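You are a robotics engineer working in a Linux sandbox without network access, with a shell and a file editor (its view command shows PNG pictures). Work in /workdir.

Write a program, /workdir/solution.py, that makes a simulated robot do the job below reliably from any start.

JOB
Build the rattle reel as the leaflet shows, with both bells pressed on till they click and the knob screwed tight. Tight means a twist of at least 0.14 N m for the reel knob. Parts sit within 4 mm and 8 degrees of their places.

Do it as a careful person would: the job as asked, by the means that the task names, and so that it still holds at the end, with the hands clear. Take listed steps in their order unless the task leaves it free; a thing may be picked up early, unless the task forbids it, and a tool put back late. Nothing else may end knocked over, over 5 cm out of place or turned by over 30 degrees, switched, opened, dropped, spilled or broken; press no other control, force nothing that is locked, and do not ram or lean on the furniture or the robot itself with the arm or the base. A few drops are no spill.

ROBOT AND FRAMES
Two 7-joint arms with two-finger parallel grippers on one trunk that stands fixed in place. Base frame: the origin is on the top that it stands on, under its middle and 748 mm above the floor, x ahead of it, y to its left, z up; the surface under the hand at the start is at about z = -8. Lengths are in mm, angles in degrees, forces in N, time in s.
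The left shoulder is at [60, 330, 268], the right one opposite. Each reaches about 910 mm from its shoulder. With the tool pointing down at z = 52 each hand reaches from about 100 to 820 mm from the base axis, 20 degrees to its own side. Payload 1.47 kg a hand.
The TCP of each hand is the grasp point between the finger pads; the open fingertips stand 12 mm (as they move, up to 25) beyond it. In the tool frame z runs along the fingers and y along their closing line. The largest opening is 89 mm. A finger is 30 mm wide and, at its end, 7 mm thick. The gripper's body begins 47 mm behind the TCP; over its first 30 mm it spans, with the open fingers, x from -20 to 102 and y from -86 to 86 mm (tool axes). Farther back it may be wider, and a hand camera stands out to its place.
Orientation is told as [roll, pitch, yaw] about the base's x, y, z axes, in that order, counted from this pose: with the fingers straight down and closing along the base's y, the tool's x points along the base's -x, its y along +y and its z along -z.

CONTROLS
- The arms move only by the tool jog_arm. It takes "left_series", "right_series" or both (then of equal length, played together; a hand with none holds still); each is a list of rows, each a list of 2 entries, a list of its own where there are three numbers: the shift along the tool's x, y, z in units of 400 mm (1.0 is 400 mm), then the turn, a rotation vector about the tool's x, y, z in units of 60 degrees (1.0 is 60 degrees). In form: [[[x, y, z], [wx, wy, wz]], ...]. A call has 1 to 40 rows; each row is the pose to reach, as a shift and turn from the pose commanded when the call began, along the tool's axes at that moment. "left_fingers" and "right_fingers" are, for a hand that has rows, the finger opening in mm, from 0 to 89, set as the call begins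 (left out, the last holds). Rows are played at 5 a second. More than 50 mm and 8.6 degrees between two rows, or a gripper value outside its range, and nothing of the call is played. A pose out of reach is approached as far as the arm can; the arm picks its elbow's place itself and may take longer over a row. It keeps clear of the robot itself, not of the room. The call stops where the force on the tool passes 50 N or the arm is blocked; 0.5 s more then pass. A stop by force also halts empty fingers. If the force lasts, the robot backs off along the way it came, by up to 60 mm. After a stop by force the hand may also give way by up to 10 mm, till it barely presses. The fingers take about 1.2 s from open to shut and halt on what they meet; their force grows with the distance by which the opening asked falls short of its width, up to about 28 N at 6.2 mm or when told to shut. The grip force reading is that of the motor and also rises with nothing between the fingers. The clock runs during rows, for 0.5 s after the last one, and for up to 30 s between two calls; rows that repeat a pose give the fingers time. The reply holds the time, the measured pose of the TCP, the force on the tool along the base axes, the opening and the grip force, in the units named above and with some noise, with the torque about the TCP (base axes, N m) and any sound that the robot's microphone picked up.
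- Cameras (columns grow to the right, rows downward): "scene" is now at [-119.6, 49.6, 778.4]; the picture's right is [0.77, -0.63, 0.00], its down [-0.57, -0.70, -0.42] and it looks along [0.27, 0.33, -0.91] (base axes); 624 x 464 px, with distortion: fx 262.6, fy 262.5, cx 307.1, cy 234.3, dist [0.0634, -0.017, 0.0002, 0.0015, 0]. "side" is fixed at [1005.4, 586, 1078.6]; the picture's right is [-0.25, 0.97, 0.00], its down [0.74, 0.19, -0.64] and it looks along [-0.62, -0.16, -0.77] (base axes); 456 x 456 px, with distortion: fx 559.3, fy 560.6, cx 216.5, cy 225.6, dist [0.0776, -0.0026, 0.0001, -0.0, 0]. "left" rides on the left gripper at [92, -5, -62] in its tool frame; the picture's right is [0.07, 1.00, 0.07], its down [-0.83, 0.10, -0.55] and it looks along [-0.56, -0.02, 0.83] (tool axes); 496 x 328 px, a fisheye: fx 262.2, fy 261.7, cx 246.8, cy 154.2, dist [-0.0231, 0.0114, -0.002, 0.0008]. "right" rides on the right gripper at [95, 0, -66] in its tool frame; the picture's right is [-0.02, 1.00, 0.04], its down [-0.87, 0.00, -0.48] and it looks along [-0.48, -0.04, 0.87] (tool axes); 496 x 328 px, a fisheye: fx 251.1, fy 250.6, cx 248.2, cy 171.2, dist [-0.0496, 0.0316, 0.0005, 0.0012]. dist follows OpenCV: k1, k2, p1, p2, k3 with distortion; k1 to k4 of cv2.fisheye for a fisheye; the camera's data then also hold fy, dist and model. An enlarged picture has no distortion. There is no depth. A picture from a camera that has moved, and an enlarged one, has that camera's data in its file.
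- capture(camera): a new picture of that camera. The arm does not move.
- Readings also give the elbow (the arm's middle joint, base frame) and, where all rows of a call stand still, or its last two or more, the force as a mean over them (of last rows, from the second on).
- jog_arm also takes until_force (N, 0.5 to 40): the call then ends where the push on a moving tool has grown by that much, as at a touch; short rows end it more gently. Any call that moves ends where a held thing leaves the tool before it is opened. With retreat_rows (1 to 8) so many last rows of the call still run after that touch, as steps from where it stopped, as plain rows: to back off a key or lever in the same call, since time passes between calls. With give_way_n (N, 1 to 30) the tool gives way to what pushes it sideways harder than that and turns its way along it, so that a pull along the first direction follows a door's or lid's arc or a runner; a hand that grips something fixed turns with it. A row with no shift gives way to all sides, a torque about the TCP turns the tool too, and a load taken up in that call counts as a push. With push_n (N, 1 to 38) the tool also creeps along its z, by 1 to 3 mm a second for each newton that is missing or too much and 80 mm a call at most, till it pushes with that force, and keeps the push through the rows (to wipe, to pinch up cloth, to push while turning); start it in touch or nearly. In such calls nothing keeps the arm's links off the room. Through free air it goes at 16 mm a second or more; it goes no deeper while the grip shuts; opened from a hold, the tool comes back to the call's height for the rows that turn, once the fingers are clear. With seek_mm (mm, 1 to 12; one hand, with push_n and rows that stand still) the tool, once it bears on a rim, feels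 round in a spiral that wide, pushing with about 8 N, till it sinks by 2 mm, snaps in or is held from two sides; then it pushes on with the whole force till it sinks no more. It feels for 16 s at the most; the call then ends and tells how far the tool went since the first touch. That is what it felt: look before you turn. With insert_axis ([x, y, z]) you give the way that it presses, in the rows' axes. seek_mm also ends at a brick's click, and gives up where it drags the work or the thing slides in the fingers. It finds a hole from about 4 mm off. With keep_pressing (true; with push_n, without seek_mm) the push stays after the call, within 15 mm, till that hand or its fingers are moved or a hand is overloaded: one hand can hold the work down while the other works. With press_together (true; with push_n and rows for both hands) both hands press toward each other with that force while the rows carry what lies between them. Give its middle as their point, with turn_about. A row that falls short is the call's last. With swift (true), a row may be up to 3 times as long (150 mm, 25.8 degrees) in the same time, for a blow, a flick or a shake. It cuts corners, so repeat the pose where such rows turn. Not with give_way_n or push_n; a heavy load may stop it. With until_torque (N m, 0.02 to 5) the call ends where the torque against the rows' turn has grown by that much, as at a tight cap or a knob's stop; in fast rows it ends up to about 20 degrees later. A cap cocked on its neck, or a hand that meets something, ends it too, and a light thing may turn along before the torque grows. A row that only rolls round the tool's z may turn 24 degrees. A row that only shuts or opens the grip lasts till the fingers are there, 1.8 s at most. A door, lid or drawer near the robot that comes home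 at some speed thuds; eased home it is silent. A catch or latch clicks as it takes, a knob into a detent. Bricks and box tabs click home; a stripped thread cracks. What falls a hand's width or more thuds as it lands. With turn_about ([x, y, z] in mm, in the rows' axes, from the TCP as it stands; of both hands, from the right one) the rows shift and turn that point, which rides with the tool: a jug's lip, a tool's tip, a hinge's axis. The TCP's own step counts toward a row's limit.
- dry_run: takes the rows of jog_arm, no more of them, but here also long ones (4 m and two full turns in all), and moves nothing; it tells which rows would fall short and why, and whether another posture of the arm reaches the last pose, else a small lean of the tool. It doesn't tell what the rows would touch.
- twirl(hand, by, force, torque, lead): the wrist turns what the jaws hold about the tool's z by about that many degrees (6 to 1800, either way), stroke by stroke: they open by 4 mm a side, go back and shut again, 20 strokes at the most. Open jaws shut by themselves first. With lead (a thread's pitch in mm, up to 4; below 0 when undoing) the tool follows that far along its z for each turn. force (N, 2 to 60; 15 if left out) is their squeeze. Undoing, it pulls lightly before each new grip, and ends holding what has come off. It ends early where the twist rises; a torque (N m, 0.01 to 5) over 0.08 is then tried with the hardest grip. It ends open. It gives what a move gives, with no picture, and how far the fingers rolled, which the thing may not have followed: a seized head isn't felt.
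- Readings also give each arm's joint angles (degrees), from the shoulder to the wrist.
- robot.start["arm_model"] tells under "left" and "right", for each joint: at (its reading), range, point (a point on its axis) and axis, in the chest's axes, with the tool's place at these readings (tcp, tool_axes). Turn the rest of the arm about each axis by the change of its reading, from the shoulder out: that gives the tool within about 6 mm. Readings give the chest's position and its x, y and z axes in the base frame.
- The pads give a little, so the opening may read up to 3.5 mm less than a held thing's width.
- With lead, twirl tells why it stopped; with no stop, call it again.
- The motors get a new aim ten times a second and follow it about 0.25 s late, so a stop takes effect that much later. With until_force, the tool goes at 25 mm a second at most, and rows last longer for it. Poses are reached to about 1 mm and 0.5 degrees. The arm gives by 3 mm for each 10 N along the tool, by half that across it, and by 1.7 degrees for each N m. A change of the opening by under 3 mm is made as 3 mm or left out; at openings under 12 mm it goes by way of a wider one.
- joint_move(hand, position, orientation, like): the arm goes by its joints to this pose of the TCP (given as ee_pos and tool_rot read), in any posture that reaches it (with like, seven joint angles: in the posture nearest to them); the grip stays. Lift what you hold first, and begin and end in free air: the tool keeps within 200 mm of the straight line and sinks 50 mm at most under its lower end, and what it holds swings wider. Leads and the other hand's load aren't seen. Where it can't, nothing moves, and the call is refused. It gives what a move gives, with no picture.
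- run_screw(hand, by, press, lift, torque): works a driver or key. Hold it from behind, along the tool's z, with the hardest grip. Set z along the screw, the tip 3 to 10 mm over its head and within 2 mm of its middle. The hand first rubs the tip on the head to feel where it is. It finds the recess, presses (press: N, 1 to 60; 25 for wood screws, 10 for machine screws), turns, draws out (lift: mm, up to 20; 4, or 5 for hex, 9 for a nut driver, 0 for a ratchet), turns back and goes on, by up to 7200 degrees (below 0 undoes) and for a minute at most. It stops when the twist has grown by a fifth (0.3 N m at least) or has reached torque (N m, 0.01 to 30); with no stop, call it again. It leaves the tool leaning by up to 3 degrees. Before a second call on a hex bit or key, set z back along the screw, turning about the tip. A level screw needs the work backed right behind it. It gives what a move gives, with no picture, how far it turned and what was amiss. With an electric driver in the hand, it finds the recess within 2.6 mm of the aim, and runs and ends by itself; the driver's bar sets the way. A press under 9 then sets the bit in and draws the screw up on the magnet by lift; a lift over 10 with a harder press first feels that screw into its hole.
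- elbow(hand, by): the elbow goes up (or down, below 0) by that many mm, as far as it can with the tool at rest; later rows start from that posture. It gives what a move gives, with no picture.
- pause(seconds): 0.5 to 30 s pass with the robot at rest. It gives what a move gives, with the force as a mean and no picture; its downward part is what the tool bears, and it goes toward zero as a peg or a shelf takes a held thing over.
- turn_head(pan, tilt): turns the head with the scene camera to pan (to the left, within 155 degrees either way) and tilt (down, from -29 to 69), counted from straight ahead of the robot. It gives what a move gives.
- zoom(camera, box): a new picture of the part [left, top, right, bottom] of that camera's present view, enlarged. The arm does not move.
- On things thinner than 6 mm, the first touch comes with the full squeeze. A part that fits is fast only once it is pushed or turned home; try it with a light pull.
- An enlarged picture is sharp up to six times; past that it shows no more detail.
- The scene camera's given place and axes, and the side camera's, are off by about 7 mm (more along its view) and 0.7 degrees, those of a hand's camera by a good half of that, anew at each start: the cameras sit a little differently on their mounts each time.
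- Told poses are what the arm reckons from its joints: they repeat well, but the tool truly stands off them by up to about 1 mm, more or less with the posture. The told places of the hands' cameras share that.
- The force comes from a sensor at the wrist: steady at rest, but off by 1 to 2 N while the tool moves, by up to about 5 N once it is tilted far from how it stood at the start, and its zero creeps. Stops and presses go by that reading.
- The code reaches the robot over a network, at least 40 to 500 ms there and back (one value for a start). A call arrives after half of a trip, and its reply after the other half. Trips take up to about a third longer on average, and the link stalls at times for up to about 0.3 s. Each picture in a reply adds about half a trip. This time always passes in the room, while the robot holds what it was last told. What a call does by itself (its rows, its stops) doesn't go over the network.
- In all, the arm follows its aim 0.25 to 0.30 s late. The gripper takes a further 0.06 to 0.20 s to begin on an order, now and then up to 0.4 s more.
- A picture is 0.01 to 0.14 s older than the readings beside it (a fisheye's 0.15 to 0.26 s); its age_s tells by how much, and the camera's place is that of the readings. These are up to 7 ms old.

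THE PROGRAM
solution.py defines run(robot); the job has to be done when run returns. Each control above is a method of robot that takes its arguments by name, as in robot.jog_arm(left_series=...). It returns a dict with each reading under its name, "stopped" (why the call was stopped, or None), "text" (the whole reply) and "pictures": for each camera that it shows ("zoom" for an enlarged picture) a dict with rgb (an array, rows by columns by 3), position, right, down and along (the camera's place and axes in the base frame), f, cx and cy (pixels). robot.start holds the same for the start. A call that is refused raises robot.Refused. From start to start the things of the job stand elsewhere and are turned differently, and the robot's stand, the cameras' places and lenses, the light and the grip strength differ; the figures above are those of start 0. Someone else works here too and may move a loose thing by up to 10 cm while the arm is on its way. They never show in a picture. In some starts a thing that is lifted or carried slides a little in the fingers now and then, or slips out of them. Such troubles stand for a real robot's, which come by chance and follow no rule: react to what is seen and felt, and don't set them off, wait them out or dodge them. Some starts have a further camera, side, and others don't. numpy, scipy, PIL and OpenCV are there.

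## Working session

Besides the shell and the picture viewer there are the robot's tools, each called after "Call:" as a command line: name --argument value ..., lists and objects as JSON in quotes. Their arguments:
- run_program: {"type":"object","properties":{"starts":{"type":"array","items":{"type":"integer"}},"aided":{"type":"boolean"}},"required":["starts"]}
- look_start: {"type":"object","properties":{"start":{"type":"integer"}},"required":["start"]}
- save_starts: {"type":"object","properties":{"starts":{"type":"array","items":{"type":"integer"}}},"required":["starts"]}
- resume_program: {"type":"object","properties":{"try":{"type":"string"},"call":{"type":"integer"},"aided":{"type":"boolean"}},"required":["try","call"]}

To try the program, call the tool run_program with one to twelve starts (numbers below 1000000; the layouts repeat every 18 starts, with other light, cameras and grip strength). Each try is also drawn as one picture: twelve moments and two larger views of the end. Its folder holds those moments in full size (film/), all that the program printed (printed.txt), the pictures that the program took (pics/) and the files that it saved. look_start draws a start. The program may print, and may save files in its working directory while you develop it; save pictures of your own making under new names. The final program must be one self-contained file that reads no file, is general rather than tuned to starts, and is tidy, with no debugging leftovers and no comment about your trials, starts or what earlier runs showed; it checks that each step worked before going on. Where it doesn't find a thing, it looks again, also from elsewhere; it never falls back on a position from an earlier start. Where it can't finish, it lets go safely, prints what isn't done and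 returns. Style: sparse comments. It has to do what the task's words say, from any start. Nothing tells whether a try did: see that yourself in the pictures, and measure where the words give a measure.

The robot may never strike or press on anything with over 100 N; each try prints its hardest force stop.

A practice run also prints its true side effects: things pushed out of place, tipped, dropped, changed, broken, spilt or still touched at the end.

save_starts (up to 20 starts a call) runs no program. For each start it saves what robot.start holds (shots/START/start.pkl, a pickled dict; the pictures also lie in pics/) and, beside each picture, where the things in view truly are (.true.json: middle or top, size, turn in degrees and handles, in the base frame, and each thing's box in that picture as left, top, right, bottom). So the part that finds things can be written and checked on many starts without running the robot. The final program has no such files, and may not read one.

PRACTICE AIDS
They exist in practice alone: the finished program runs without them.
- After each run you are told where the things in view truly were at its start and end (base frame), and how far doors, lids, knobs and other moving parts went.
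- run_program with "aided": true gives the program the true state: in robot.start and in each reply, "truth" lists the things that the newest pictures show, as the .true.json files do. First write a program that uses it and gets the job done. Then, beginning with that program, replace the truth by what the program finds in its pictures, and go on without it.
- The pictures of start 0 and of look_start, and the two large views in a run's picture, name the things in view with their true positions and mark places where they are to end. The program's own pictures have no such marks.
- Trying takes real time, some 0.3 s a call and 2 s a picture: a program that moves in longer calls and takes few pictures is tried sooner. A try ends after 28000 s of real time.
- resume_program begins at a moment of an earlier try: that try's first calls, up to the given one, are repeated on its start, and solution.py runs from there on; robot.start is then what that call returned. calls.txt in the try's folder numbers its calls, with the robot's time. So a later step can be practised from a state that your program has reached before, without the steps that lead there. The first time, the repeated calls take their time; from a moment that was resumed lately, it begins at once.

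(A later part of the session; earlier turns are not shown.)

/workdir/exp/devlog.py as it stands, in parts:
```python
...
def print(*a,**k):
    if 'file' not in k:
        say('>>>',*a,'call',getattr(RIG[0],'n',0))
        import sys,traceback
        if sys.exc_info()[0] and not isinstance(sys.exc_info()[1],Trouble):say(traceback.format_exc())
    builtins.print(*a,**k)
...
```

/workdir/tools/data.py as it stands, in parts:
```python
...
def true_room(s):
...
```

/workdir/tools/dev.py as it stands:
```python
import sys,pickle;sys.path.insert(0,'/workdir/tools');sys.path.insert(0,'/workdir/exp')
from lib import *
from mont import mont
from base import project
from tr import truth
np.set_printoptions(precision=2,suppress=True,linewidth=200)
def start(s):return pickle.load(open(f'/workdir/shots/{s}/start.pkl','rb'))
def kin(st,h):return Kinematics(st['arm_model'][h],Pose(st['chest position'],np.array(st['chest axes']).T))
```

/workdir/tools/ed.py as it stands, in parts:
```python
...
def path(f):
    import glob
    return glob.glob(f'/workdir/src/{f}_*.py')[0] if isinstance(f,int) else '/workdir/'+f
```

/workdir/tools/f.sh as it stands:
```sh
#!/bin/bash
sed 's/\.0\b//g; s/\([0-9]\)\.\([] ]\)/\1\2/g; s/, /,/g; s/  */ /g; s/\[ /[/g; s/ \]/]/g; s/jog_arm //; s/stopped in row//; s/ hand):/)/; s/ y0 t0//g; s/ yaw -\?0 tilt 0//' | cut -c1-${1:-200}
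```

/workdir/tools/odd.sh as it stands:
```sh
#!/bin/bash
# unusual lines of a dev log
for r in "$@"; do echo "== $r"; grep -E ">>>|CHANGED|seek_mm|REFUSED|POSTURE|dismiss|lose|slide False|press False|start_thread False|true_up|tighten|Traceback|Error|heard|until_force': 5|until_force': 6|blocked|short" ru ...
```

Call:
run_program --starts '[45,39,49,51,52,53,37,42]' --aided true

```text
start 45: the program ran to its end; ended at 863 s after 505 calls; force stops 0; side effects: none; picture: runs/017_start45/film.png
truly, at the start (base frame, mm): reel wall plate middle [280.0, 254.0, 54.0], turned 172.0 degrees; axle spacer middle [282.0, 114.0, -1.0], turned 154.0 degrees; pegged disc middle [348.0, 595.0, 7.0], turned 109.0 degrees; reel rung middle [198.0, -4.0, 22.0], turned 41.0 degrees; reel rung middle [412.0, 207.0, 22.0], turned 59.0 degrees; reel rung middle [255.0, 58.0, 22.0], turned 159.0 degrees; reel rung middle [351.0, 339.0, 22.0], turned 37.0 degrees; cover disc middle [248.0, 425.0, 5.0], turned -61.0 degrees; sleigh bell middle [191.0, 93.0, 3.0], turned 174.0 degrees; sleigh bell middle [286.0, 27.0, 3.0], turned -15.0 degrees; reel knob middle [457.0, 260.0, 3.0], turned -85.0 degrees; reel leaflet middle [605.0, 213.0, 133.0], turned -97.0 degrees; decoy wing middle [298.0, -191.0, 4.0], turned -90.0 degrees; decoy back middle [358.0, -257.0, 16.0], turned -95.0 degrees
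truly, at the end (base frame, mm): reel wall plate middle [282.0, 255.0, 54.0], turned 175.0 degrees; axle spacer middle [283.0, 255.0, 17.0], turned -165.0 degrees; pegged disc middle [283.0, 254.0, 39.0], turned -4.0 degrees; reel rung middle [280.0, 216.0, 63.0], turned 67.0 degrees; reel rung middle [285.0, 293.0, 63.0], turned 25.0 degrees; reel rung middle [322.0, 252.0, 63.0], turned 157.0 degrees; reel rung middle [244.0, 257.0, 63.0], turned -4.0 degrees; cover disc middle [283.0, 255.0, 95.0], turned -4.0 degrees; sleigh bell middle [258.0, 233.0, 47.0], turned -7.0 degrees; sleigh bell middle [307.0, 276.0, 47.0], turned 14.0 degrees; reel knob middle [282.0, 255.0, 119.0], turned 60.0 degrees
Setback: the cover disc is not in the fingers
The reel is built: both bells clicked and the knob is tight.

start 39: the program ran to its end; ended at 996 s after 540 calls; force stops 0; side effects: none; picture: runs/017_start39/film.png
truly, at the start (base frame, mm): reel wall plate middle [267.0, 55.0, 54.0], turned -24.0 degrees; axle spacer middle [88.0, -51.0, 0.0], turned -63.0 degrees; pegged disc middle [282.0, 227.0, 8.0], turned -73.0 degrees; reel rung middle [107.0, -230.0, 23.0], turned 66.0 degrees; reel rung middle [440.0, -214.0, 23.0], turned 9.0 degrees; reel rung middle [350.0, -91.0, 23.0], turned -138.0 degrees; reel rung middle [224.0, -95.0, 23.0], turned -54.0 degrees; cover disc middle [440.0, 393.0, 6.0], turned -68.0 degrees; sleigh bell middle [457.0, 85.0, 3.0], turned -16.0 degrees; sleigh bell middle [157.0, 285.0, 3.0], turned -38.0 degrees; reel knob middle [62.0, -150.0, 3.0], turned -23.0 degrees; reel leaflet middle [594.0, 63.0, 121.0], turned -91.0 degrees; decoy back middle [377.0, -348.0, 14.0], turned -109.0 degrees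; decoy wing middle [258.0, -358.0, 6.0], turned -126.0 degrees; decoy wing middle [197.0, -329.0, 6.0], turned -122.0 degrees
truly, at the end (base frame, mm): reel wall plate middle [267.0, 53.0, 54.0], turned -22.0 degrees; axle spacer middle [268.0, 54.0, 17.0], turned 3.0 degrees; pegged disc middle [268.0, 54.0, 39.0], turned 156.0 degrees; reel rung middle [252.0, 18.0, 63.0], turned 13.0 degrees; reel rung middle [304.0, 38.0, 63.0], turned 46.0 degrees; reel rung middle [233.0, 69.0, 63.0], turned 168.0 degrees; reel rung middle [284.0, 89.0, 63.0], turned -18.0 degrees; cover disc middle [268.0, 53.0, 95.0], turned 157.0 degrees; sleigh bell middle [298.0, 65.0, 47.0], turned 31.0 degrees; sleigh bell middle [238.0, 42.0, 47.0], turned 35.0 degrees; reel knob middle [267.0, 53.0, 118.0], turned -24.0 degrees
The reel is built: both bells clicked and the knob is tight.

start 49: the program ran to its end; ended at 1080 s after 521 calls; force stops 0; side effects: none; picture: runs/017_start49/film.png
truly, at the start (base frame, mm): reel wall plate middle [292.0, -4.0, 60.0], turned -90.0 degrees; axle spacer middle [149.0, -7.0, 6.0], turned 44.0 degrees; pegged disc middle [87.0, 188.0, 14.0], turned -174.0 degrees; reel rung middle [304.0, -270.0, 29.0], turned -86.0 degrees; reel rung middle [70.0, -101.0, 29.0], turned 163.0 degrees; reel rung middle [260.0, -165.0, 29.0], turned -53.0 degrees; reel rung middle [134.0, -212.0, 29.0], turned 109.0 degrees; cover disc middle [395.0, 220.0, 12.0], turned 44.0 degrees; sleigh bell middle [200.0, -110.0, 10.0], turned -60.0 degrees; sleigh bell middle [328.0, -111.0, 10.0], turned -171.0 degrees; reel knob middle [388.0, -67.0, 9.0], turned 16.0 degrees; reel leaflet middle [561.0, -93.0, 138.0],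 turned -77.0 degrees; decoy wing middle [365.0, -454.0, 12.0], turned -81.0 degrees; decoy wing middle [253.0, -436.0, 12.0], turned -63.0 degrees; decoy back middle [475.0, -513.0, 24.0], turned -64.0 degrees
truly, at the end (base frame, mm): reel wall plate middle [292.0, -5.0, 60.0], turned -86.0 degrees; axle spacer middle [292.0, -5.0, 24.0], turned 61.0 degrees; pegged disc middle [292.0, -5.0, 44.0], turned -87.0 degrees; reel rung middle [254.0, -7.0, 68.0], turned 66.0 degrees; reel rung middle [290.0, 33.0, 68.0], turned -162.0 degrees; reel rung middle [294.0, -43.0, 68.0], turned -50.0 degrees; reel rung middle [330.0, -3.0, 68.0], turned 144.0 degrees; cover disc middle [291.0, -5.0, 100.0], turned -87.0 degrees; sleigh bell middle [315.0, -26.0, 53.0], turned -58.0 degrees; sleigh bell middle [268.0, 16.0, 52.0], turned -50.0 degrees; reel knob middle [292.0, -5.0, 123.0], turned 10.0 degrees
Setback: no free way for the arm
Setback: no free way for the arm
The reel is built: both bells clicked and the knob is tight.

start 51: the program ran to its end; ended at 950 s after 504 calls; force stops 0; side effects: none; picture: runs/017_start51/film.png
truly, at the start (base frame, mm): reel wall plate middle [248.0, -8.0, 53.0], turned -89.0 degrees; axle spacer middle [343.0, 40.0, 0.0], turned 132.0 degrees; pegged disc middle [95.0, 200.0, 7.0], turned -28.0 degrees; reel rung middle [443.0, -183.0, 22.0], turned 56.0 degrees; reel rung middle [430.0, -108.0, 22.0], turned -36.0 degrees; reel rung middle [122.0, -62.0, 22.0], turned -19.0 degrees; reel rung middle [382.0, -10.0, 22.0], turned 118.0 degrees; cover disc middle [386.0, 248.0, 5.0], turned -21.0 degrees; sleigh bell middle [292.0, 101.0, 3.0], turned -36.0 degrees; sleigh bell middle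 [167.0, -179.0, 3.0], turned 64.0 degrees; reel knob middle [393.0, 75.0, 3.0], turned 164.0 degrees; reel leaflet middle [588.0, -80.0, 127.0], turned -91.0 degrees
truly, at the end (base frame, mm): reel wall plate middle [249.0, -7.0, 53.0], turned -84.0 degrees; axle spacer middle [249.0, -7.0, 17.0], turned 120.0 degrees; pegged disc middle [250.0, -7.0, 38.0], turned -83.0 degrees; reel rung middle [254.0, -44.0, 62.0], turned 62.0 degrees; reel rung middle [288.0, -2.0, 62.0], turned 62.0 degrees; reel rung middle [212.0, -11.0, 62.0], turned 47.0 degrees; reel rung middle [246.0, 31.0, 62.0], turned 170.0 degrees; cover disc middle [250.0, -7.0, 93.0], turned 97.0 degrees; sleigh bell middle [274.0, -26.0, 46.0], turned 47.0 degrees; sleigh bell middle [225.0, 13.0, 46.0], turned 77.0 degrees; reel knob middle [249.0, -7.0, 116.0], turned 29.0 degrees
Setback: the bell lies otherwise than it seemed
The reel is built: both bells clicked and the knob is tight.

start 52: the program ran to its end; ended at 934 s after 546 calls; force stops 0; side effects: none; picture: runs/017_start52/film.png
truly, at the start (base frame, mm): reel wall plate middle [174.0, -71.0, 54.0], turned -56.0 degrees; axle spacer middle [441.0, -86.0, 2.0], turned -23.0 degrees; pegged disc middle [437.0, 235.0, 9.0], turned -36.0 degrees; reel rung middle [345.0, 1.0, 24.0], turned 165.0 degrees; reel rung middle [397.0, -184.0, 24.0], turned -114.0 degrees; reel rung middle [316.0, -182.0, 24.0], turned -150.0 degrees; reel rung middle [281.0, -262.0, 24.0], turned 44.0 degrees; cover disc middle [240.0, 210.0, 8.0], turned 23.0 degrees; sleigh bell middle [335.0, -286.0, 5.0], turned -162.0 degrees; sleigh bell middle [447.0, 14.0, 5.0], turned -92.0 degrees; reel knob middle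 [393.0, -120.0, 5.0], turned 123.0 degrees; decoy wing middle [367.0, -425.0, 8.0], turned -81.0 degrees; decoy back middle [514.0, -531.0, 19.0], turned -137.0 degrees; reel leaflet middle [611.0, -71.0, 122.0], turned -87.0 degrees; decoy wing middle [253.0, -438.0, 8.0], turned -131.0 degrees; decoy tail middle [473.0, -660.0, 8.0], turned -74.0 degrees
truly, at the end (base frame, mm): reel wall plate middle [177.0, -64.0, 54.0], turned -55.0 degrees; axle spacer middle [177.0, -64.0, 19.0], turned 10.0 degrees; pegged disc middle [177.0, -64.0, 39.0], turned 123.0 degrees; reel rung middle [158.0, -33.0, 62.0], turned -163.0 degrees; reel rung middle [209.0, -44.0, 62.0], turned -67.0 degrees; reel rung middle [198.0, -95.0, 62.0], turned -132.0 degrees; reel rung middle [147.0, -84.0, 62.0], turned -14.0 degrees; cover disc middle [177.0, -64.0, 93.0], turned 33.0 degrees; sleigh bell middle [147.0, -58.0, 47.0], turned 22.0 degrees; sleigh bell middle [208.0, -70.0, 47.0], turned -129.0 degrees; reel knob middle [177.0, -64.0, 115.0], turned 136.0 degrees
Setback: the pegged disc lies otherwise than it seemed
Setback: the pegged disc cannot be brought there
Setback: the bell is not in the fingers
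The reel is built: both bells clicked and the knob is tight.

start 53: the program ran to its end; ended at 706 s after 193 calls; force stops 0; side effects: none; picture: runs/017_start53/film.png
truly, at the start (base frame, mm): reel wall plate middle [413.0, 5.0, 58.0], turned -171.0 degrees; axle spacer middle [404.0, -167.0, 5.0], turned -121.0 degrees; pegged disc middle [179.0, 38.0, 13.0], turned 12.0 degrees; reel rung middle [427.0, 91.0, 27.0], turned 53.0 degrees; reel rung middle [579.0, 4.0, 27.0], turned -157.0 degrees; reel rung middle [636.0, 258.0, 27.0], turned -165.0 degrees; reel rung middle [513.0, 119.0, 27.0], turned -143.0 degrees; cover disc middle [149.0, -168.0, 11.0], turned -167.0 degrees; sleigh bell middle [638.0, 24.0, 8.0], turned 107.0 degrees; sleigh bell middle [588.0, 81.0, 8.0], turned 56.0 degrees; reel knob middle [430.0, 162.0, 8.0], turned 54.0 degrees; reel leaflet middle [401.0, 340.0, 123.0], turned 7.0 degrees
truly, at the end (base frame, mm): reel wall plate middle [413.0, 6.0, 58.0], turned -171.0 degrees; axle spacer middle [413.0, 6.0, 22.0], turned -99.0 degrees; pegged disc middle [413.0, 6.0, 43.0], turned 3.0 degrees; reel rung middle [427.0, 91.0, 27.0], turned 53.0 degrees; reel rung middle [579.0, 4.0, 27.0], turned -157.0 degrees; reel rung middle [636.0, 258.0, 27.0], turned -165.0 degrees; reel rung middle [513.0, 119.0, 27.0], turned -143.0 degrees; cover disc middle [149.0, -168.0, 11.0], turned -167.0 degrees; sleigh bell middle [638.0, 24.0, 8.0], turned 107.0 degrees; sleigh bell middle [588.0, 81.0, 8.0], turned 56.0 degrees; reel knob middle [430.0, 162.0, 8.0], turned 54.0 degrees
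Setback: the plate is not where it was
Setback: the plate is not where it was
Setback: the plate is not where it was
Setback: the plate is not where it was
Setback: the plate is not where it was
Setback: the plate is not where it was
Setback: the plate is not where it was
Setback: the plate is not where it was
Setback: the plate is not where it was
Setback: the plate is not where it was
Setback: the plate is not where it was
Setback: the plate is not where it was
Setback: the plate is not where it was
Setback: the plate is not where it was
Setback: the plate is not where it was
Setback: the plate is not where it was
Setback: the plate is not where it was
Setback: the plate is not where it was
Setback: the plate is not where it was
Setback: the plate is not where it was
Setback: the plate is not where it was
Not done: bell, rung, cover disc, knob

start 37: the program ran to its end; ended at 2222 s after 776 calls; force stops 0; side effects: none; picture: runs/017_start37/film.png
truly, at the start (base frame, mm): reel wall plate middle [324.0, -1.0, 52.0], turned -101.0 degrees; axle spacer middle [195.0, -151.0, -3.0], turned 117.0 degrees; pegged disc middle [358.0, 270.0, 5.0], turned -174.0 degrees; reel rung middle [345.0, -171.0, 20.0], turned 73.0 degrees; reel rung middle [219.0, 85.0, 20.0], turned -35.0 degrees; reel rung middle [382.0, -112.0, 20.0], turned 34.0 degrees; reel rung middle [204.0, -248.0, 20.0], turned -15.0 degrees; cover disc middle [222.0, 203.0, 3.0], turned 86.0 degrees; sleigh bell middle [129.0, 29.0, 0.0], turned -133.0 degrees; sleigh bell middle [150.0, -88.0, 0.0], turned -127.0 degrees; reel knob middle [351.0, 168.0, 0.0], turned 53.0 degrees; reel leaflet middle [605.0, -82.0, 131.0], turned -88.0 degrees
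truly, at the end (base frame, mm): reel wall plate middle [324.0, -1.0, 52.0], turned -101.0 degrees; axle spacer middle [324.0, -2.0, 15.0], turned 104.0 degrees; pegged disc middle [324.0, -2.0, 36.0], turned -96.0 degrees; reel rung middle [345.0, -171.0, 20.0], turned 73.0 degrees; reel rung middle [219.0, 85.0, 20.0], turned -35.0 degrees; reel rung middle [382.0, -112.0, 20.0], turned 34.0 degrees; reel rung middle [204.0, -248.0, 20.0], turned -15.0 degrees; cover disc middle [222.0, 203.0, 3.0], turned 86.0 degrees; sleigh bell middle [304.0, 23.0, 44.0], turned -20.0 degrees; sleigh bell middle [86.0, 14.0, 3.0], turned -110.0 degrees; reel knob middle [351.0, 168.0, 0.0], turned 53.0 degrees
truly, parts that move: mailer right inner wall turns from 90 (shut) to 0 (open) degrees: -0 at the start, -0 to -0 on the way, -0 at the end
Setback: the bell is not in the fingers
Setback: the bell is not where it seemed to be
Setback: no free way for the arm
Setback: the bell is not where it seemed to be
Setback: the bell is not where it seemed to be
Setback: the bell is not where it seemed to be
Setback: the bell is not where it seemed to be
Setback: no bell is to be seen
Setback: no bell is to be seen
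Setback: no bell is to be seen
Setback: no bell is to be seen
Setback: no bell is to be seen
Setback: no bell is to be seen
Setback: the bell is not where it seemed to be
Setback: the bell is not where it seemed to be
Setback: the bell is not where it seemed to be
Setback: no bell is to be seen
Setback: no bell is to be seen
Setback: no bell is to be seen
Setback: no bell is to be seen
Setback: the bell is not where it seemed to be
Not done: bell, rung, cover disc, knob

start 42: the program ran to its end; ended at 1070 s after 503 calls; force stops 0; side effects: none; picture: runs/017_start42/film.png
truly, at the start (base frame, mm): reel wall plate middle [255.0, -117.0, 58.0], turned 177.0 degrees; axle spacer middle [247.0, -201.0, 5.0], turned -23.0 degrees; pegged disc middle [415.0, 45.0, 13.0], turned 42.0 degrees; reel rung middle [416.0, -48.0, 27.0], turned -98.0 degrees; reel rung middle [113.0, -78.0, 27.0], turned 8.0 degrees; reel rung middle [369.0, -126.0, 27.0], turned -95.0 degrees; reel rung middle [465.0, -63.0, 27.0], turned 11.0 degrees; cover disc middle [493.0, 236.0, 11.0], turned -153.0 degrees; sleigh bell middle [306.0, -2.0, 8.0], turned 149.0 degrees; sleigh bell middle [425.0, -100.0, 8.0], turned -52.0 degrees; reel knob middle [81.0, -175.0, 8.0], turned 162.0 degrees; reel leaflet middle [603.0, -118.0, 128.0], turned -98.0 degrees; decoy wing middle [336.0, -446.0, 11.0], turned -136.0 degrees; decoy wing middle [186.0, -477.0, 11.0], turned -95.0 degrees; decoy back middle [324.0, -592.0, 23.0], turned -96.0 degrees
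truly, at the end (base frame, mm): reel wall plate middle [256.0, -119.0, 58.0], turned -179.0 degrees; axle spacer middle [256.0, -120.0, 22.0], turned -25.0 degrees; pegged disc middle [256.0, -120.0, 42.0], turned -1.0 degrees; reel rung middle [294.0, -121.0, 66.0], turned -97.0 degrees; reel rung middle [219.0, -120.0, 66.0], turned 9.0 degrees; reel rung middle [255.0, -157.0, 66.0], turned -110.0 degrees; reel rung middle [257.0, -83.0, 66.0], turned 115.0 degrees; cover disc middle [256.0, -120.0, 97.0], turned -1.0 degrees; sleigh bell middle [278.0, -98.0, 50.0], turned 121.0 degrees; sleigh bell middle [234.0, -141.0, 50.0], turned 132.0 degrees; reel knob middle [256.0, -119.0, 119.0], turned -131.0 degrees
The reel is built: both bells clicked and the knob is tight.
```

```bash
cd /workdir; grep -v "POSTURE\| roll " runs/017_start53/out.txt | sed 's/ prior.* \(CHANGED \)\?now/ \1/' | tools/f.sh 210 | head -34
```

```text
[16] scan v 0 wall[411 -9]t0 0.83; cove[145 -178]t0 0.86; pegg[178 27]t0 0.68; spac[399 -181]t0 0.82; knob[428 146]t0 0.79; rung[635 238]t0 0.71; rung[512 102]t0 0.71; rung[576 -13]t0 0.75; rung[425 76]t0 0.74;
[67] calib right [-5.4 2.45 -5.78] [0.36 0.07 0.53] size 0.9450 table -1.99 [413.4 5.8 -2] yaw 8.6 tilt 0.1 scene err [2.88 15.2 3.01] ERR[0.3 0.8 -0.4] y-0 t0
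[67] PICK spacer fit right cost 3.5 lean 38 [-30 15 40 128 24 65 -139] call 26
[75] inspect v 13 spacer [404.6 -167.1 -2] moved [2.2 -0.9] sp0.84 ERR[0.6 -0.1 -0.4]
[88] load v 14 spac shift [-0.3 0.3 -0.1] turn [0 0.1 0.3] 0.82 23.7 ERR[-0.6 0 0]
[92] load v 15 spac shift [-0.4 -0.1 -0.2] turn [0 0.1 0] 0.84 23.7 ERR[-0.4 0.6 0.3]
[92] reel v 16 [412.9 5.5 -2] yaw 8.6 tilt 0.1 wa0.87 ERR[0.1 0.5 -0.4] y-0 t0
[110] slide True [0.54 0.42 0] F [-0.3 -0.5 1.9] call 48 [28 36 2 100 29 72 -144]
[117] reel v 17 [413.4 6 -1.8] yaw 8.6 tilt 0.1 wa0.84 ERR[0.5 -0 -0.2] y-0 t0
[117] seated v 17 spacer 0.79 dz -0.8 ERR[0.5 -0 -0.2]
[121] scan v 18 pegg[179 39]t0 0.71; cove[147 -167]t0 0.79; rung[427 91]t0 0.63; knob[431 161]t0 0.79; rung[638 254]t0 0.71; rung[515 117]t0 0.71; rung[579 2]t0 0.75; bell[637 21]t75 0.75; bell[586 77]t75 0.86;
[121] PICK pegged disc fit right cost 4.3 lean 38 [75 -13 -13 157 69 30 -116] call 56
[129] inspect v 21 pegged disc [179.2 38.5 -2] yaw 12.3 tilt 0 moved [0.3 -0.2] pe0.74 ERR[0.2 0.5 -0.8]
[144] load v 22 pegg shift [1.3 0.7 -0.9] turn [-0.1 0.9 0.1] 0.66 23.7 ERR[-0.6 -0.9 0.6]
[150] load v 23 pegg shift [1.4 0.1 -1.5] turn [-0.3 0.2 0.7] 0.66 23.7 ERR[-0 0.4 0.6] y1 t0
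[150] reel v 24 [413.3 6 -1.9] yaw 8.5 tilt 0.1 wa0.85 ERR[0.4 -0.2 -0.2] y-0 t0
[173] slide True [-0.2 -0.72 0.04] F [0.4 0.3 2.1] call 82 [24 18 7 127 56 45 -128]
[180] reel v 25 [413.3 6.7 -1.7] yaw 8.6 tilt 0.1 wa0.87 re0.68 ERR[0.4 0.5 -0.1] y-0 t0 ERR[0.1 0.6 -0.3] y-0 t0
[180] seated v 25 pegged disc 0.74 dz 1.5 ERR[0.1 0.6 -0.3] y-0 t0
[185] inspect v 26 bell [581.5 70.4 9.2] yaw -123.7 tilt 94 moved [2.2 3.3] be0.74 ERR[0.4 -0.2 0.4] y-180 t94
[188] inspect v 27 bell [642.1 11.5 9.2] yaw -73.4 tilt 94 moved [2 2.4] be0.77 ERR[0.5 -0.5 0.4] y180 t94
[201] lose v 27 ['pe0.66','pe0.66','wa0.85','wa0.87 re0.68 pe0.74','be0.74','be0.77'] ERR[0.4 0.5 -0.1] y-0 t0
[201] >>> Setback: the plate is not where it was call 93
[227] lose v 28 ['pe0.66','wa0.85','wa0.87 re0.68 pe0.74','be0.74','be0.77','wa0.79'] ERR[0 0.2 -0.4] y-0 t0
[227] >>> Setback: the plate is not where it was call 98
[253] lose v 29 ['wa0.85','wa0.87 re0.68 pe0.74','be0.74','be0.77','wa0.79','wa0.81'] ERR[0.3 0.1 -0.4] y-0 t0
[253] >>> Setback: the plate is not where it was call 103
[280] lose v 30 ['wa0.87 re0.68 pe0.74','be0.74','be0.77','wa0.79','wa0.81','wa0.80'] ERR[0 0.2 -0.4] y-0 t0
[280] >>> Setback: the plate is not where it was call 108
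[304] lose v 31 ['be0.74','be0.77','wa0.79','wa0.81','wa0.80','wa0.80'] ERR[-0.2 0.6 -0.4] y-0 t0
[304] >>> Setback: the plate is not where it was call 113
[328] lose v 32 ['be0.77','wa0.79','wa0.81','wa0.80','wa0.80','wa0.80'] ERR[0.4 0.2 -0.4] y-0 t0
[328] >>> Setback: the plate is not where it was call 118
[352] lose v 33 ['wa0.79','wa0.81','wa0.80','wa0.80','wa0.80','wa0.80'] ERR[0.2 0.2 -0.4] y-0 t0
```

```bash
cd /workdir && sed -n '/seated v [0-9]* bell/,$p' runs/017_start37/out.txt | grep -v "POSTURE\| roll " | sed 's/ prior.* \(CHANGED \)\?now/ \1/; s/\(rung\|cove\|knob\)\[[^;]*;\?//g' | tools/f.sh 190 | head -50
```

```text
[464] seated v 50 bell 0.71 dz 1 ERR[-0.7 -0.7 0.6]
[468] reel v 51 [322 -1.6 -7.4] yaw 78.5 tilt 0.2 wa0.79 re0.57 ERR[-0.9 -0.5 1.6] y-0 t0 ERR[-2.2 0.6 2.5]
[488] #213 {} heard: snap [300.8,24.1,79.1] F [-1,1.7,17.4] T [-0.04,0.02,0]
[491] press True [300.8 24.4 79.8] F [-0.6 1.2 2.9] T [0.02 0.02 0] call 214
[495] reel v 52 [322.1 -1.8 -7.6] yaw 78.5 tilt 0.2 wa0.80 re0.60 ERR[-1.7 -0.8 1.4] y-0 t0 ERR[-1.4 -0.6 1.8] y-0 t0
[495] seated v 52 bell 0.68 dz -0.3 ERR[-1.7 -0.6 1.8]
[504] scan v 53 
[519] scan v 56 bell[223 203]t75 0.70; 
[528] dismiss v 59 bell [210.7 201 0.3] yaw 10.7 tilt 75 be0.29 ERR[-81.1 180.4 -40.4]
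[531] scan v 60 bell[79 16]t75 0.64; 
[531] >>> Setback: the bell is not where it seemed to be call 233
[538] dismiss v 63 bell [67 16.7 0.3] yaw -5.2 tilt 75 be0.37 ERR[-6.6 1.6 0.6] y105 t138
[541] scan v 64 
[541] >>> Setback: the bell is not where it seemed to be call 238
[561] scan v 67 
[570] scan v 70 
[585] scan v 73 bell[83 12]t94 0.47; 
[592] dismiss v 76 bell [69.8 12.7 4.3] yaw 177.5 tilt 94 be0.42 ERR[-3.4 -1.9 0.4] y-72 t138
[596] scan v 77 
[596] >>> Setback: the bell is not where it seemed to be call 258
[604] scan v 80 
[615] scan v 83 
[624] scan v 86 bell[381 -110]t94 0.63; 
[634] dismiss v 89 bell [373.7 -99.4 4.3] yaw 122.8 tilt 94 be0.61 ERR[76.7 -133.2 -40.6]
[638] scan v 90 
[667] >>> Setback: the bell is not where it seemed to be call 280
[677] scan v 96 
[683] scan v 99 
[692] scan v 102 
[702] scan v 105 
[721] scan v 111 
[761] scan v 117 
[770] scan v 120 
[784] scan v 123 
[784] >>> Setback: no bell is to be seen call 318
[800] scan v 126 
[808] scan v 129 
[817] scan v 132 
[827] scan v 135 
[845] scan v 141 
[885] scan v 147 
[897] scan v 150 
[910] scan v 153 
[910] >>> Setback: no bell is to be seen call 358
[917] scan v 156 
[925] scan v 159 
[934] scan v 162 
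[943] scan v 165 
[962] scan v 171 
[1001] scan v 177 
```

```bash
cd /workdir && sed -n '/seated v [0-9]* pegg/,/seated v [0-9]* bell/p' runs/017_start37/out.txt | grep -v "POSTURE\| roll " | sed 's/ prior.* \(CHANGED \)\?now/ \1/; s/\(rung\|cove\|knob\)\[[^;]*;\?//g' | tools/f.sh 190 | head -30; python tools/vw.py 3 420 017_start37:63,76,89
```

```text
[185] seated v 22 pegged disc 0.69 dz 0.1 ERR[-0.5 -0.2 3.1]
[191] inspect v 23 bell [136.7 37.7 4.3] yaw 47.3 tilt 94 moved [-0.1 1.6] be0.78 ERR[-0.9 -0.7 3.4] y-180 t94
[195] inspect v 24 bell [157.1 -78.3 4.3] yaw 52.6 tilt 94 moved [-0.1 0.7] be0.80 ERR[-0.6 -0.5 3.4] y180 t94
[204] scan v 25 bell[149 -89]t94 1.00; bell[128 28]t94 1.00
[250] calib left [-1.04 4.47 2.74] [-0.49 0.17 -0.29] size 0.9664 table -7.21 [321.6 -0.4 -8] yaw 78.5 tilt 0.1 scene err [0.97 0.29 -2.21] ERR[-1.3 0.6 1] y-0 t0
[250] PICK bell lay left cost 19 lean -30 [46 31 49 109 -38 82 -15] call 103
[260] inspect v 34 bell [155.6 -78.1 4.3] yaw 52.7 tilt 94 moved [-1.6 0.2] be0.75 ERR[-2.2 -0.3 3.4] y180 t94
[274] load v 35 bell shift [-1.2 0.4 2.8] turn [0 -0.2 0.5] 0.69 18.4 ERR[-0.3 1.3 -3.7] y175 t94
[283] #117 joint_move {'hand': 'left'} stopped (left) the held thing left the tool [160.4,-100.9,110.2] F [-1.2,1,-2.2] T [0.09,0.01,0.02]
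[283] >>> Setback: the bell is not in the fingers call 117
[287] dismiss v 36 bell [160.4 -100.9 -7.2] be0.05 ERR[31.4 -129.9 5.6] y133 t94
[290] scan v 37 bell[128 28]t94 1.00; 
[290] >>> Setback: the bell is not where it seemed to be call 123
[290] PICK bell lay left cost 20.7 lean 28 [72 -24 -8 168 45 33 -106] call 123
[314] inspect v 40 bell [136.3 39.5 4.3] yaw 47.8 tilt 94 moved [-0.4 1.8] be0.75 ERR[-1.4 1 3.4] y-179 t94
[328] load v 41 bell shift [-1.6 0.6 1.8] turn [0 4.3 -0.2] 0.73 20.5 ERR[0.6 0.8 -2.3] y-178 t94
[335] load v 42 bell shift [-1.9 0.7 2.2] turn [-0 -0.3 0] 0.75 20.5 ERR[1.2 -0.1 -1.9] y-179 t94
[347] PICK bell lay left cost 14.9 lean 64 [152 43 -43 110 -32 68 132] call 143
[347] >>> Setback: no free way for the arm call 143
[347] PICK bell lay right cost 16.5 lean -42 [125 -24 6 168 -31 69 -30] call 143
[379] inspect v 43 bell [77.6 -152.8 4.3] yaw -2.4 tilt 94 moved [-1.1 -5.5] be0.74 ERR[-1.2 -0.2 2.4] y97 t94
[389] load v 44 bell shift [-0.7 0.1 2.8] turn [0 1 0] 0.65 18.7 ERR[-0.6 -0.1 -4] y97 t94
[402] load v 45 bell shift [-0.7 1 2.7] turn [0 1.4 0.2] 0.73 18.7 ERR[1.5 -0.4 -4]
[411] #170 {'until_force': 4}  8 (right) touch [243.8,-159.8,21.6] F [0.1,-0.1,0.4] T [0.01,0.01,0]
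[415] PICK bell fit right cost 5.1 lean 0 [77 -39 -34 169 -28 49 -12] call 172
[422] inspect v 46 bell [225.6 -145.7 -7.2] moved [-2.4 1] be0.58 ERR[-0.4 -0.7 2.6]
[434] load v 47 bell shift [0.1 -0 1.5] turn [0 -1.4 0] 0.66 20.2 ERR[-0.8 -0.2 -2.6]
[440] load v 48 bell shift [-0.6 0.3 2.2] turn [-0 -1.9 -0] 0.66 19.4 ERR[1 -1.5 -3.4]
[440] reel v 49 [321.9 -1.8 -7.4] yaw 78.6 tilt 0.1 wa0.78 re0.55 ERR[-0.9 -0.7 1.6] y-0 t0 ERR[-1.7 -0.7 1.9]
[458] slide True [0.35 0.7 2] F [0.4 -0.3 3.6] call 195 [56 8 -0 137 -0 35 -73]
```

View /tmp/a.png

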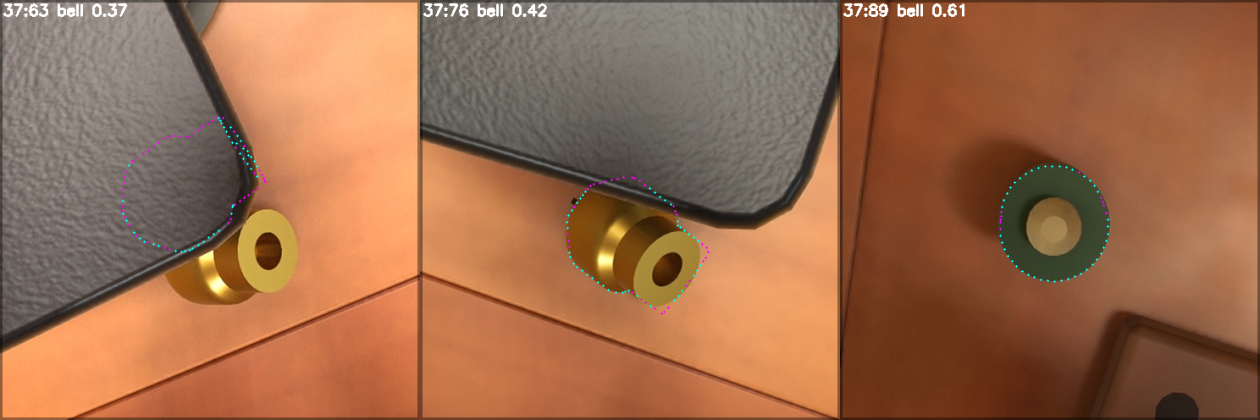

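```bash
cd /workdir && W=140 tools/odd.sh 017_start45 017_start39 017_start49 017_start51 017_start52 017_start42 | grep -v "heard: snap\|POSTURE\|reel is built"
```

```text
== 017_start45
[542] load v 74 rung shift [-0.1 0.3 2.5] turn [-0.1 0.5 0] 0.77 18.5 CHANGED ERR[-0.8 -0.3 0.4]
[588] >>> Setback: the cover disc is not in the fingers call 344
[616] load v 83 cove shift [2 0.4 -1.7] turn [-1.7 0.2 -3] 0.70 24.8 CHANGED ERR[-0.1 0.3 0.5] y-1 t0
[847] tighten True [282.1 254.9 140.5] F [-1.5 0.7 7.5] T [0.03 0.04 0.23] call 497
== 017_start39
[168] load v 27 pegg shift [1.2 1 0.2] turn [2.9 -0.6 -5.3] 0.69 23 CHANGED ERR[0.1 -0 -1.5] y-0 t1
[187] #88 {'until_force': 6}  14 (left) touch [268,46.6,66.7] F [0.3,0.6,1.2] T [-0.09,-0.03,0.01]
[269] REFUSED joint_move was refused: it found no way there; nothing moved
[275] load v 36 bell shift [-3.2 0.5 4.3] turn [-0.1 -7.7 0.6] 0.74 18.7 CHANGED ERR[-3 0.6 0.9]
[425] REFUSED joint_move was refused: it found no way there; nothing moved
[425] REFUSED joint_move was refused: it found no way there; nothing moved
[710] load v 85 rung shift [-0.7 0.8 2.8] turn [0.4 0.2 -0] 0.76 17.9 CHANGED ERR[-0.3 0.1 -0.3]
[980] tighten True [267.1 53.5 140.4] F [-0.1 1.8 8.6] T [0.12 0.18 0.25] call 529
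== 017_start49
[680] REFUSED joint_move was refused: it found no way there; nothing moved
[682] REFUSED joint_move was refused: it found no way there; nothing moved
[684] REFUSED joint_move was refused: it found no way there; nothing moved
[686] REFUSED joint_move was refused: it found no way there; nothing moved
[686] >>> Setback: no free way for the arm call 324
[689] REFUSED joint_move was refused: it found no way there; nothing moved
[691] REFUSED joint_move was refused: it found no way there; nothing moved
[693] REFUSED joint_move was refused: it found no way there; nothing moved
[693] >>> Setback: no free way for the arm call 327
[826] true_up True [290.4 -2.5 124.4] F [0.8 -0.5 -0.5] T [0.08 0.08 0.01] call 393
[1062] tighten True [290.6 -5.5 144.5] F [-0.3 0 6.6] T [0.2 0.17 0.22] call 506
== 017_start51
[377] >>> Setback: the bell lies otherwise than it seemed call 182
[722] load v 78 cove shift [2.4 0.3 -1.1] turn [0 0.3 -0.3] 0.64 24.7 CHANGED ERR[1.8 0.5 -1.4] y1 t0
[936] tighten True [248.7 -7.2 137] F [-0.7 -1.2 8.4] T [-0.14 0.08 0.24] call 496
== 017_start52
[124] >>> Setback: the pegged disc lies otherwise than it seemed call 61
[146] load v 23 pegg shift [0.4 -0 -0.7] turn [-3.2 -0.2 4.4] 0.73 22.4 CHANGED ERR[0.9 0.2 0.9] y-0 t0
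[149] REFUSED joint_move was refused: it found no way there; nothing moved
[150] REFUSED joint_move was refused: it found no way there; nothing moved
[150] REFUSED joint_move was refused: it found no way there; nothing moved
[151] REFUSED joint_move was refused: it found no way there; nothing moved
[151] >>> Setback: the pegged disc cannot be brought there call 76
[182] REFUSED joint_move was refused: it found no way there; nothing moved
[184] REFUSED joint_move was refused: it found no way there; nothing moved
[184] REFUSED joint_move was refused: it found no way there; nothing moved
[191] load v 27 pegg shift [0.1 -0.1 -1.8] turn [-0 -0.9 -0] 0.74 24 CHANGED ERR[0.6 -0.2 -0.4] y-0 t0
[251] >>> Setback: the bell is not in the fingers call 129
[920] tighten True [176.1 -65.5 137.4] F [1.3 -3 8.4] T [-0.12 -0.03 0.25] call 531
== 017_start42
[153] load v 22 pegg shift [1.7 -0.3 -0.8] turn [4.6 0.1 -5.6] 0.61 22.4 CHANGED ERR[1.6 -0.7 -1.5] y-0 t1
[183] #78 {'until_force': 6}  13 (right) touch [255.3,-122.9,70.9] F [0,0.2,0.5] T [-0.03,0.01,0.01]
[1052] tighten True [255.1 -119.5 140.9] F [-0.3 1.9 7.9] T [0.17 0.05 0.24] call 495
```

```bash
cd /workdir && for d in runs/01[567]_*; do echo -n "${d:5} "; grep -h "calib" $d/out.txt 2>/dev/null | sed 's/^\[[0-9]*\] calib //; s/ \[[^]]*\] yaw.*scene err \[[^]]*\]//; s/ y-\?[0-9]* t0//' | tools/f.sh 100 | tr '\n' '|'; grep -h "inspect" $d/out.txt 2>/dev/null| sed 's/.*ERR\[\(.*\)\].*/\1/' | awk '{s+=$3;n++}END{if(n)printf " insp z %.1f",s/n}'; echo; done; python - <<'E'
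import sys;sys.path.insert(0,'/workdir/tools')
from data import *
for n in range(18):
    T=true_room(n);print(n,'%.3f'%T.size,T.table,end=' | ')
E
```

```text
015_start18 left [3.84 -3.21 -0.88] [0.1 -0.02 -0.28] size 0.9722 table -7.82 ERR[0.4 -0 -0.5]|right [0.95 1.22 5.03] [-0.43 -0.29 -0.03] size 0.9722 table -7.82 ERR[0.5 0.3 -0.8]| insp z 0.8
015_start22 right [-0.42 1.53 -3.12] [-0.19 -0.27 0.54] size 0.9941 table -1.66 ERR[0.7 0 0.1]| insp z -0.3
015_start29 left [4.21 -0.23 -3.23] [-0.58 -0.03 -0.3] size 0.9611 table -6.91 ERR[0.1 0.3 1.7]|right [-1.61 1.2 -1.66] [-0.15 0.33 0.01] size 0.9611 table -6.91 ERR[-0.3 -0.3 0.7]| insp z 1.3
015_start38 right [-0.65 3.96 1.46] [0.12 0.14 0.25] size 0.9852 table -4.94 ERR[0.5 -0.3 -0.8]| insp z -0.7
016_start36 left [0.51 -1.83 -1.68] [-0.13 0.14 0.15] size 0.9718 table -8.01 ERR[-0.2 0.2 -0.7]|right [-3.27 -1.41 -4.61] [0.3 0.56 0.23] size 0.9718 table -8.01 ERR[-0.3 1.1 -0.7]| insp z -0.1
016_start38 right [-0.59 3.81 0.59] [0.12 0.16 0.2] size 0.9863 table -4.24 ERR[0.5 -0.5 -0]| insp z -0.1
016_start40 right [0.44 4.67 -2.19] [0.07 0.08 0.04] size 0.9898 table -0.87 ERR[-0.2 -0.3 0.6]|left [0.71 -1.2 -5.9] [-0.03 -0.22 -0.26] size 0.9898 table -0.87 ERR[-0.4 1.4 1]| insp z 0.4
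016_start41 left [2.22 0.81 -4.04] [-0.16 -0.3 -0.12] size 0.9948 table -1.83 ERR[0 -0.4 -0.1]|right [-6.39 3.05 -1.69] [0.06 -0.32 -0.08] size 0.9948 table -1.83 ERR[-0.1 -0.1 -0.4]| insp z 0.6
017_start37 right [-2.5 -0.64 -3.35] [0.13 0.02 0.06] size 0.9664 table -7.21 ERR[-1.8 -0.7 1.8]|left [-1.04 4.47 2.74] [-0.49 0.17 -0.29] size 0.9664 table -7.21 ERR[-1.3 0.6 1]| insp z 2.9
017_start39 left [-0.31 1.47 -2.21] [-0.05 -0.06 0.1] size 0.9642 table -6.00 ERR[-0.3 0.6 0.8]| insp z 0.8
017_start42 right [5.82 6.25 -6.19] [-0.12 0.25 -0.08] size 0.9321 table -0.47 ERR[-1.3 0.4 0.3]|left [9.38 -2.91 -5.41] [-0.51 -0.42 -0.2] size 0.9321 table -0.47 ERR[-0.3 0.2 -0.2]| insp z 1.1
017_start45 left [4.98 -0.31 -2.18] [0.36 0.21 0.1] size 0.9761 table -7.47 ERR[0 0.4 0.1]| insp z 0.0
017_start49 right [-4.58 1.07 7.75] [0.49 -0.42 -0.07] size 0.9528 table 0.62 ERR[-0.7 -0.6 0.7]|left [3.02 -3.02 -7.98] [0.04 0.5 0.02] size 0.9528 table 0.62 ERR[-0.3 0.4 0]| insp z 0.9
017_start51 right [-1.94 4.92 2.76] [-0.17 0.04 0.23] size 0.9534 table -7.19 ERR[-0.4 -0.1 -0]| insp z -0.1
017_start52 right [-2.49 2.15 5.65] [0.03 -0.26 0.55] size 0.9260 table -4.81 ERR[0.2 0.2 -0.4]| insp z -0.2
017_start53 right [-5.4 2.45 -5.78] [0.36 0.07 0.53] size 0.9450 table -1.99 ERR[0.3 0.8 -0.4]| insp z -0.1
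0 0.971 -8.0 | 1 0.971 -10.0 | 2 0.982 -4.0 | 3 0.965 -7.0 | 4 0.994 -1.0 | 5 0.994 -2.0 | 6 0.929 -1.0 | 7 0.935 -8.0 | 8 0.947 -3.0 | 9 0.976 -7.0 | 10 0.941 -9.0 | 11 0.965 -8.0 | 12 0.988 -9.0 | 13 0.953 0.0 | 14 0.941 -10.0 | 15 0.953 -7.0 | 16 0.924 -4.0 | 17 0.947 -1.0 | 
```

```bash
cd /workdir && head -8 runs/017_start37/out.txt | tools/f.sh 160; python tools/vw.py 3 450 017_start37:7,8,9,10,11,12
```

```text
[12] POSTURE [-57 5 30 73 -4 111 -149] [-44 5 16 73 -3 111 -150]
[16] scan v 0 wall[321 -2]t0 0.80; cove[219 199]t0 0.86; pegg[354 266]t0 0.82; knob[347 166]t0 0.80; rung[380 -112]t0 0.81; rung[343 -170]t0 0.81; spac[194 -151
[72] calib right [-2.5 -0.64 -3.35] [0.13 0.02 0.06] size 0.9664 table -7.21 [322.1 -1.7 -7.2] yaw 78.5 tilt 0.1 scene err [0.97 0.29 -2.21] ERR[-1.8 -0.7 1.8] 
[72] PICK spacer fit right cost 5.2 lean 38 [69 -26 -48 163 15 58 -133] call 25
[81] inspect v 13 spacer [194.3 -151.5 -7.2] yaw 0.1 tilt 0 moved [-0.7 -0.7] sp0.88 ERR[-0.7 -0.5 2.6]
[92] load v 14 spac shift [-0.4 0.3 0.6] turn [-0 0.2 -0] 0.82 24.5 prior ERR[2.2 0 -1.5] now ERR[2.2 0 -1.5]
[97] load v 15 spac shift [-0.5 -0.1 0.8] turn [-0 0 -0.1] 0.84 24.5 prior ERR[1.3 0.1 -1.9] now ERR[1.3 0.1 -1.9]
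[97] reel v 16 [322.8 -1.2 -6.8] yaw 78.6 tilt 0.2 wa0.88 ERR[-1 -0.2 2.2] y-0 t0
```

View /tmp/a.png

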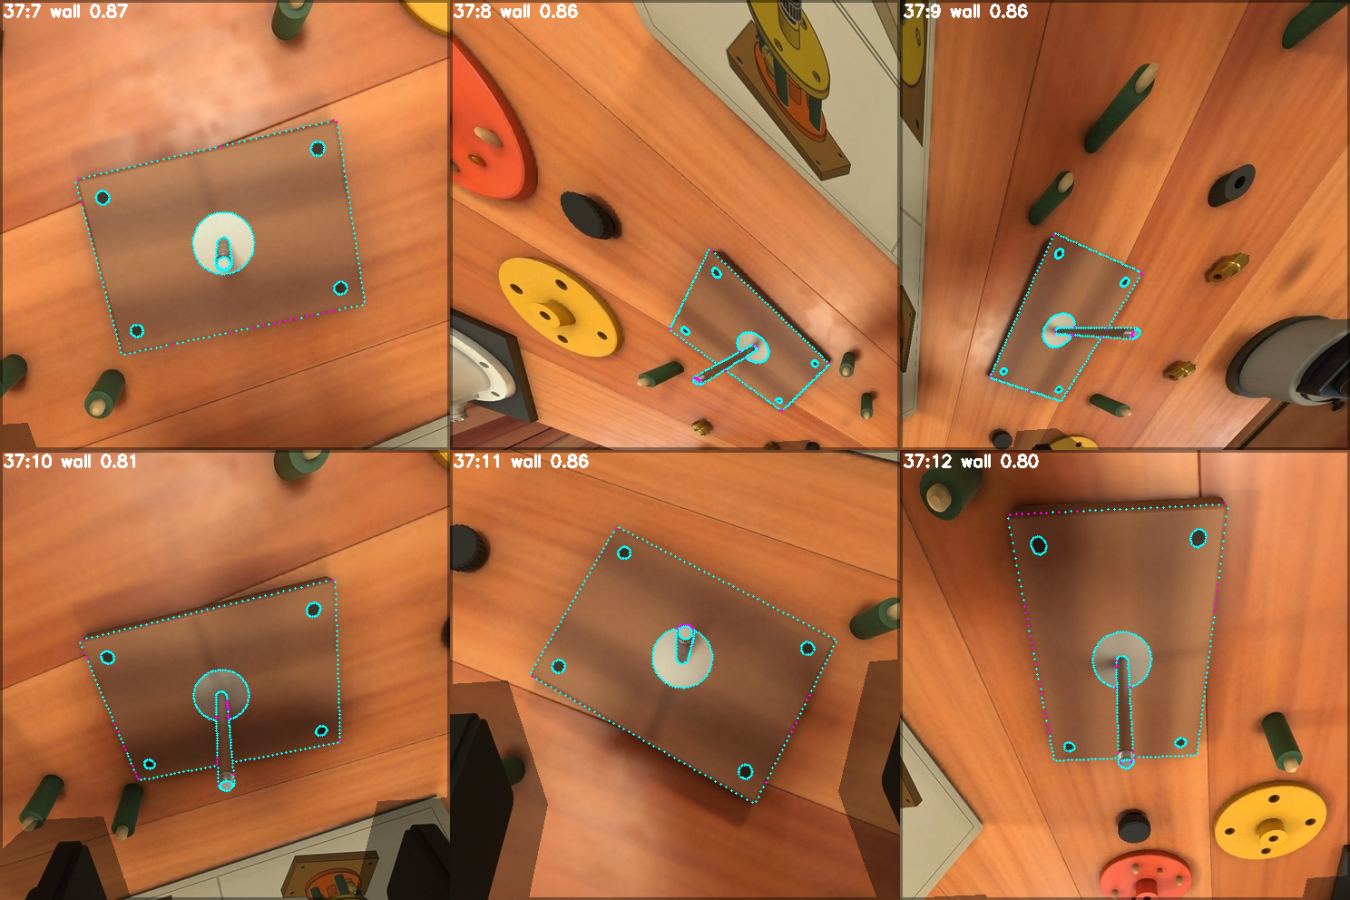

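```bash
cd /workdir && ls runs/017_start52; grep -n -i -B1 "refus" runs/017_start52/calls.txt | cut -c1-260 | head -24; sed -n '/PICK pegged/,/seated/p' runs/017_start52/out.txt | grep -v "reel v" | sed 's/ prior.* \(CHANGED \)\?now/ \1/' | tools/f.sh 130
```

```text
calls.txt
film
film.png
out.txt
pics
printed.txt
solution.py
views.pkl
[120] PICK pegged disc fit right cost 3.7 lean 38 [46 35 7 98 51 31 -90] call 58
[124] inspect v 21 pegged disc [437.1 234.2 -4.8] yaw 143.2 tilt 0 moved [1.7 -3.6] pe0.75 ERR[0.1 -0.8 0.1] y-1 t0
[124] >>> Setback: the pegged disc lies otherwise than it seemed call 61
[124] PICK pegged disc fit right cost 3.7 lean 38 [70 49 -3 70 -40 66 108] call 61
[133] inspect v 22 pegged disc [438 233.8 -4.8] yaw 143.1 tilt 0 moved [0.9 -0.5] pe0.69 ERR[1 -1.2 0.1] y-1 t0
[146] load v 23 pegg shift [0.4 -0 -0.7] turn [-3.2 -0.2 4.4] 0.73 22.4 ERR[0.9 0.2 0.9] y-0 t0
[149] REFUSED joint_move was refused: it found no way there; nothing moved
[150] REFUSED joint_move was refused: it found no way there; nothing moved
[150] REFUSED joint_move was refused: it found no way there; nothing moved
[151] REFUSED joint_move was refused: it found no way there; nothing moved
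[151] >>> Setback: the pegged disc cannot be brought there call 76
[153] load v 24 pegg shift [-0.2 0.4 0.3] turn [-0.1 -0.1 -0.1] 0.69 22.4 ERR[1.4 -0.5 0.5] y-0 t0
[165] PICK pegged disc fit right cost 3.8 lean 38 [68 37 -5 93 -49 40 95] call 83
[168] inspect v 25 pegged disc [438.3 233.3 -4.8] yaw 140.1 tilt 0 moved [0.3 -0.4] pe0.70 ERR[1.3 -0.7 0.1] y-1 t0
[180] load v 26 pegg shift [0.7 0.2 -0.7] turn [-0.1 -0.4 -0.1] 0.65 24 ERR[1 0.5 0.7] y-1 t0
[182] REFUSED joint_move was refused: it found no way there; nothing moved
[184] REFUSED joint_move was refused: it found no way there; nothing moved
[184] REFUSED joint_move was refused: it found no way there; nothing moved
[191] load v 27 pegg shift [0.1 -0.1 -1.8] turn [-0 -0.9 -0] 0.74 24 ERR[0.6 -0.2 -0.4] y-0 t0
[211] slide True [0.44 -0.1 0.02] F [0.1 0 0.8] call 110 [40 1 4 149 36 60 -151]
[218] seated v 29 pegged disc 0.71 dz 0.3 ERR[0.3 0.4 0.7] y-0 t0
```

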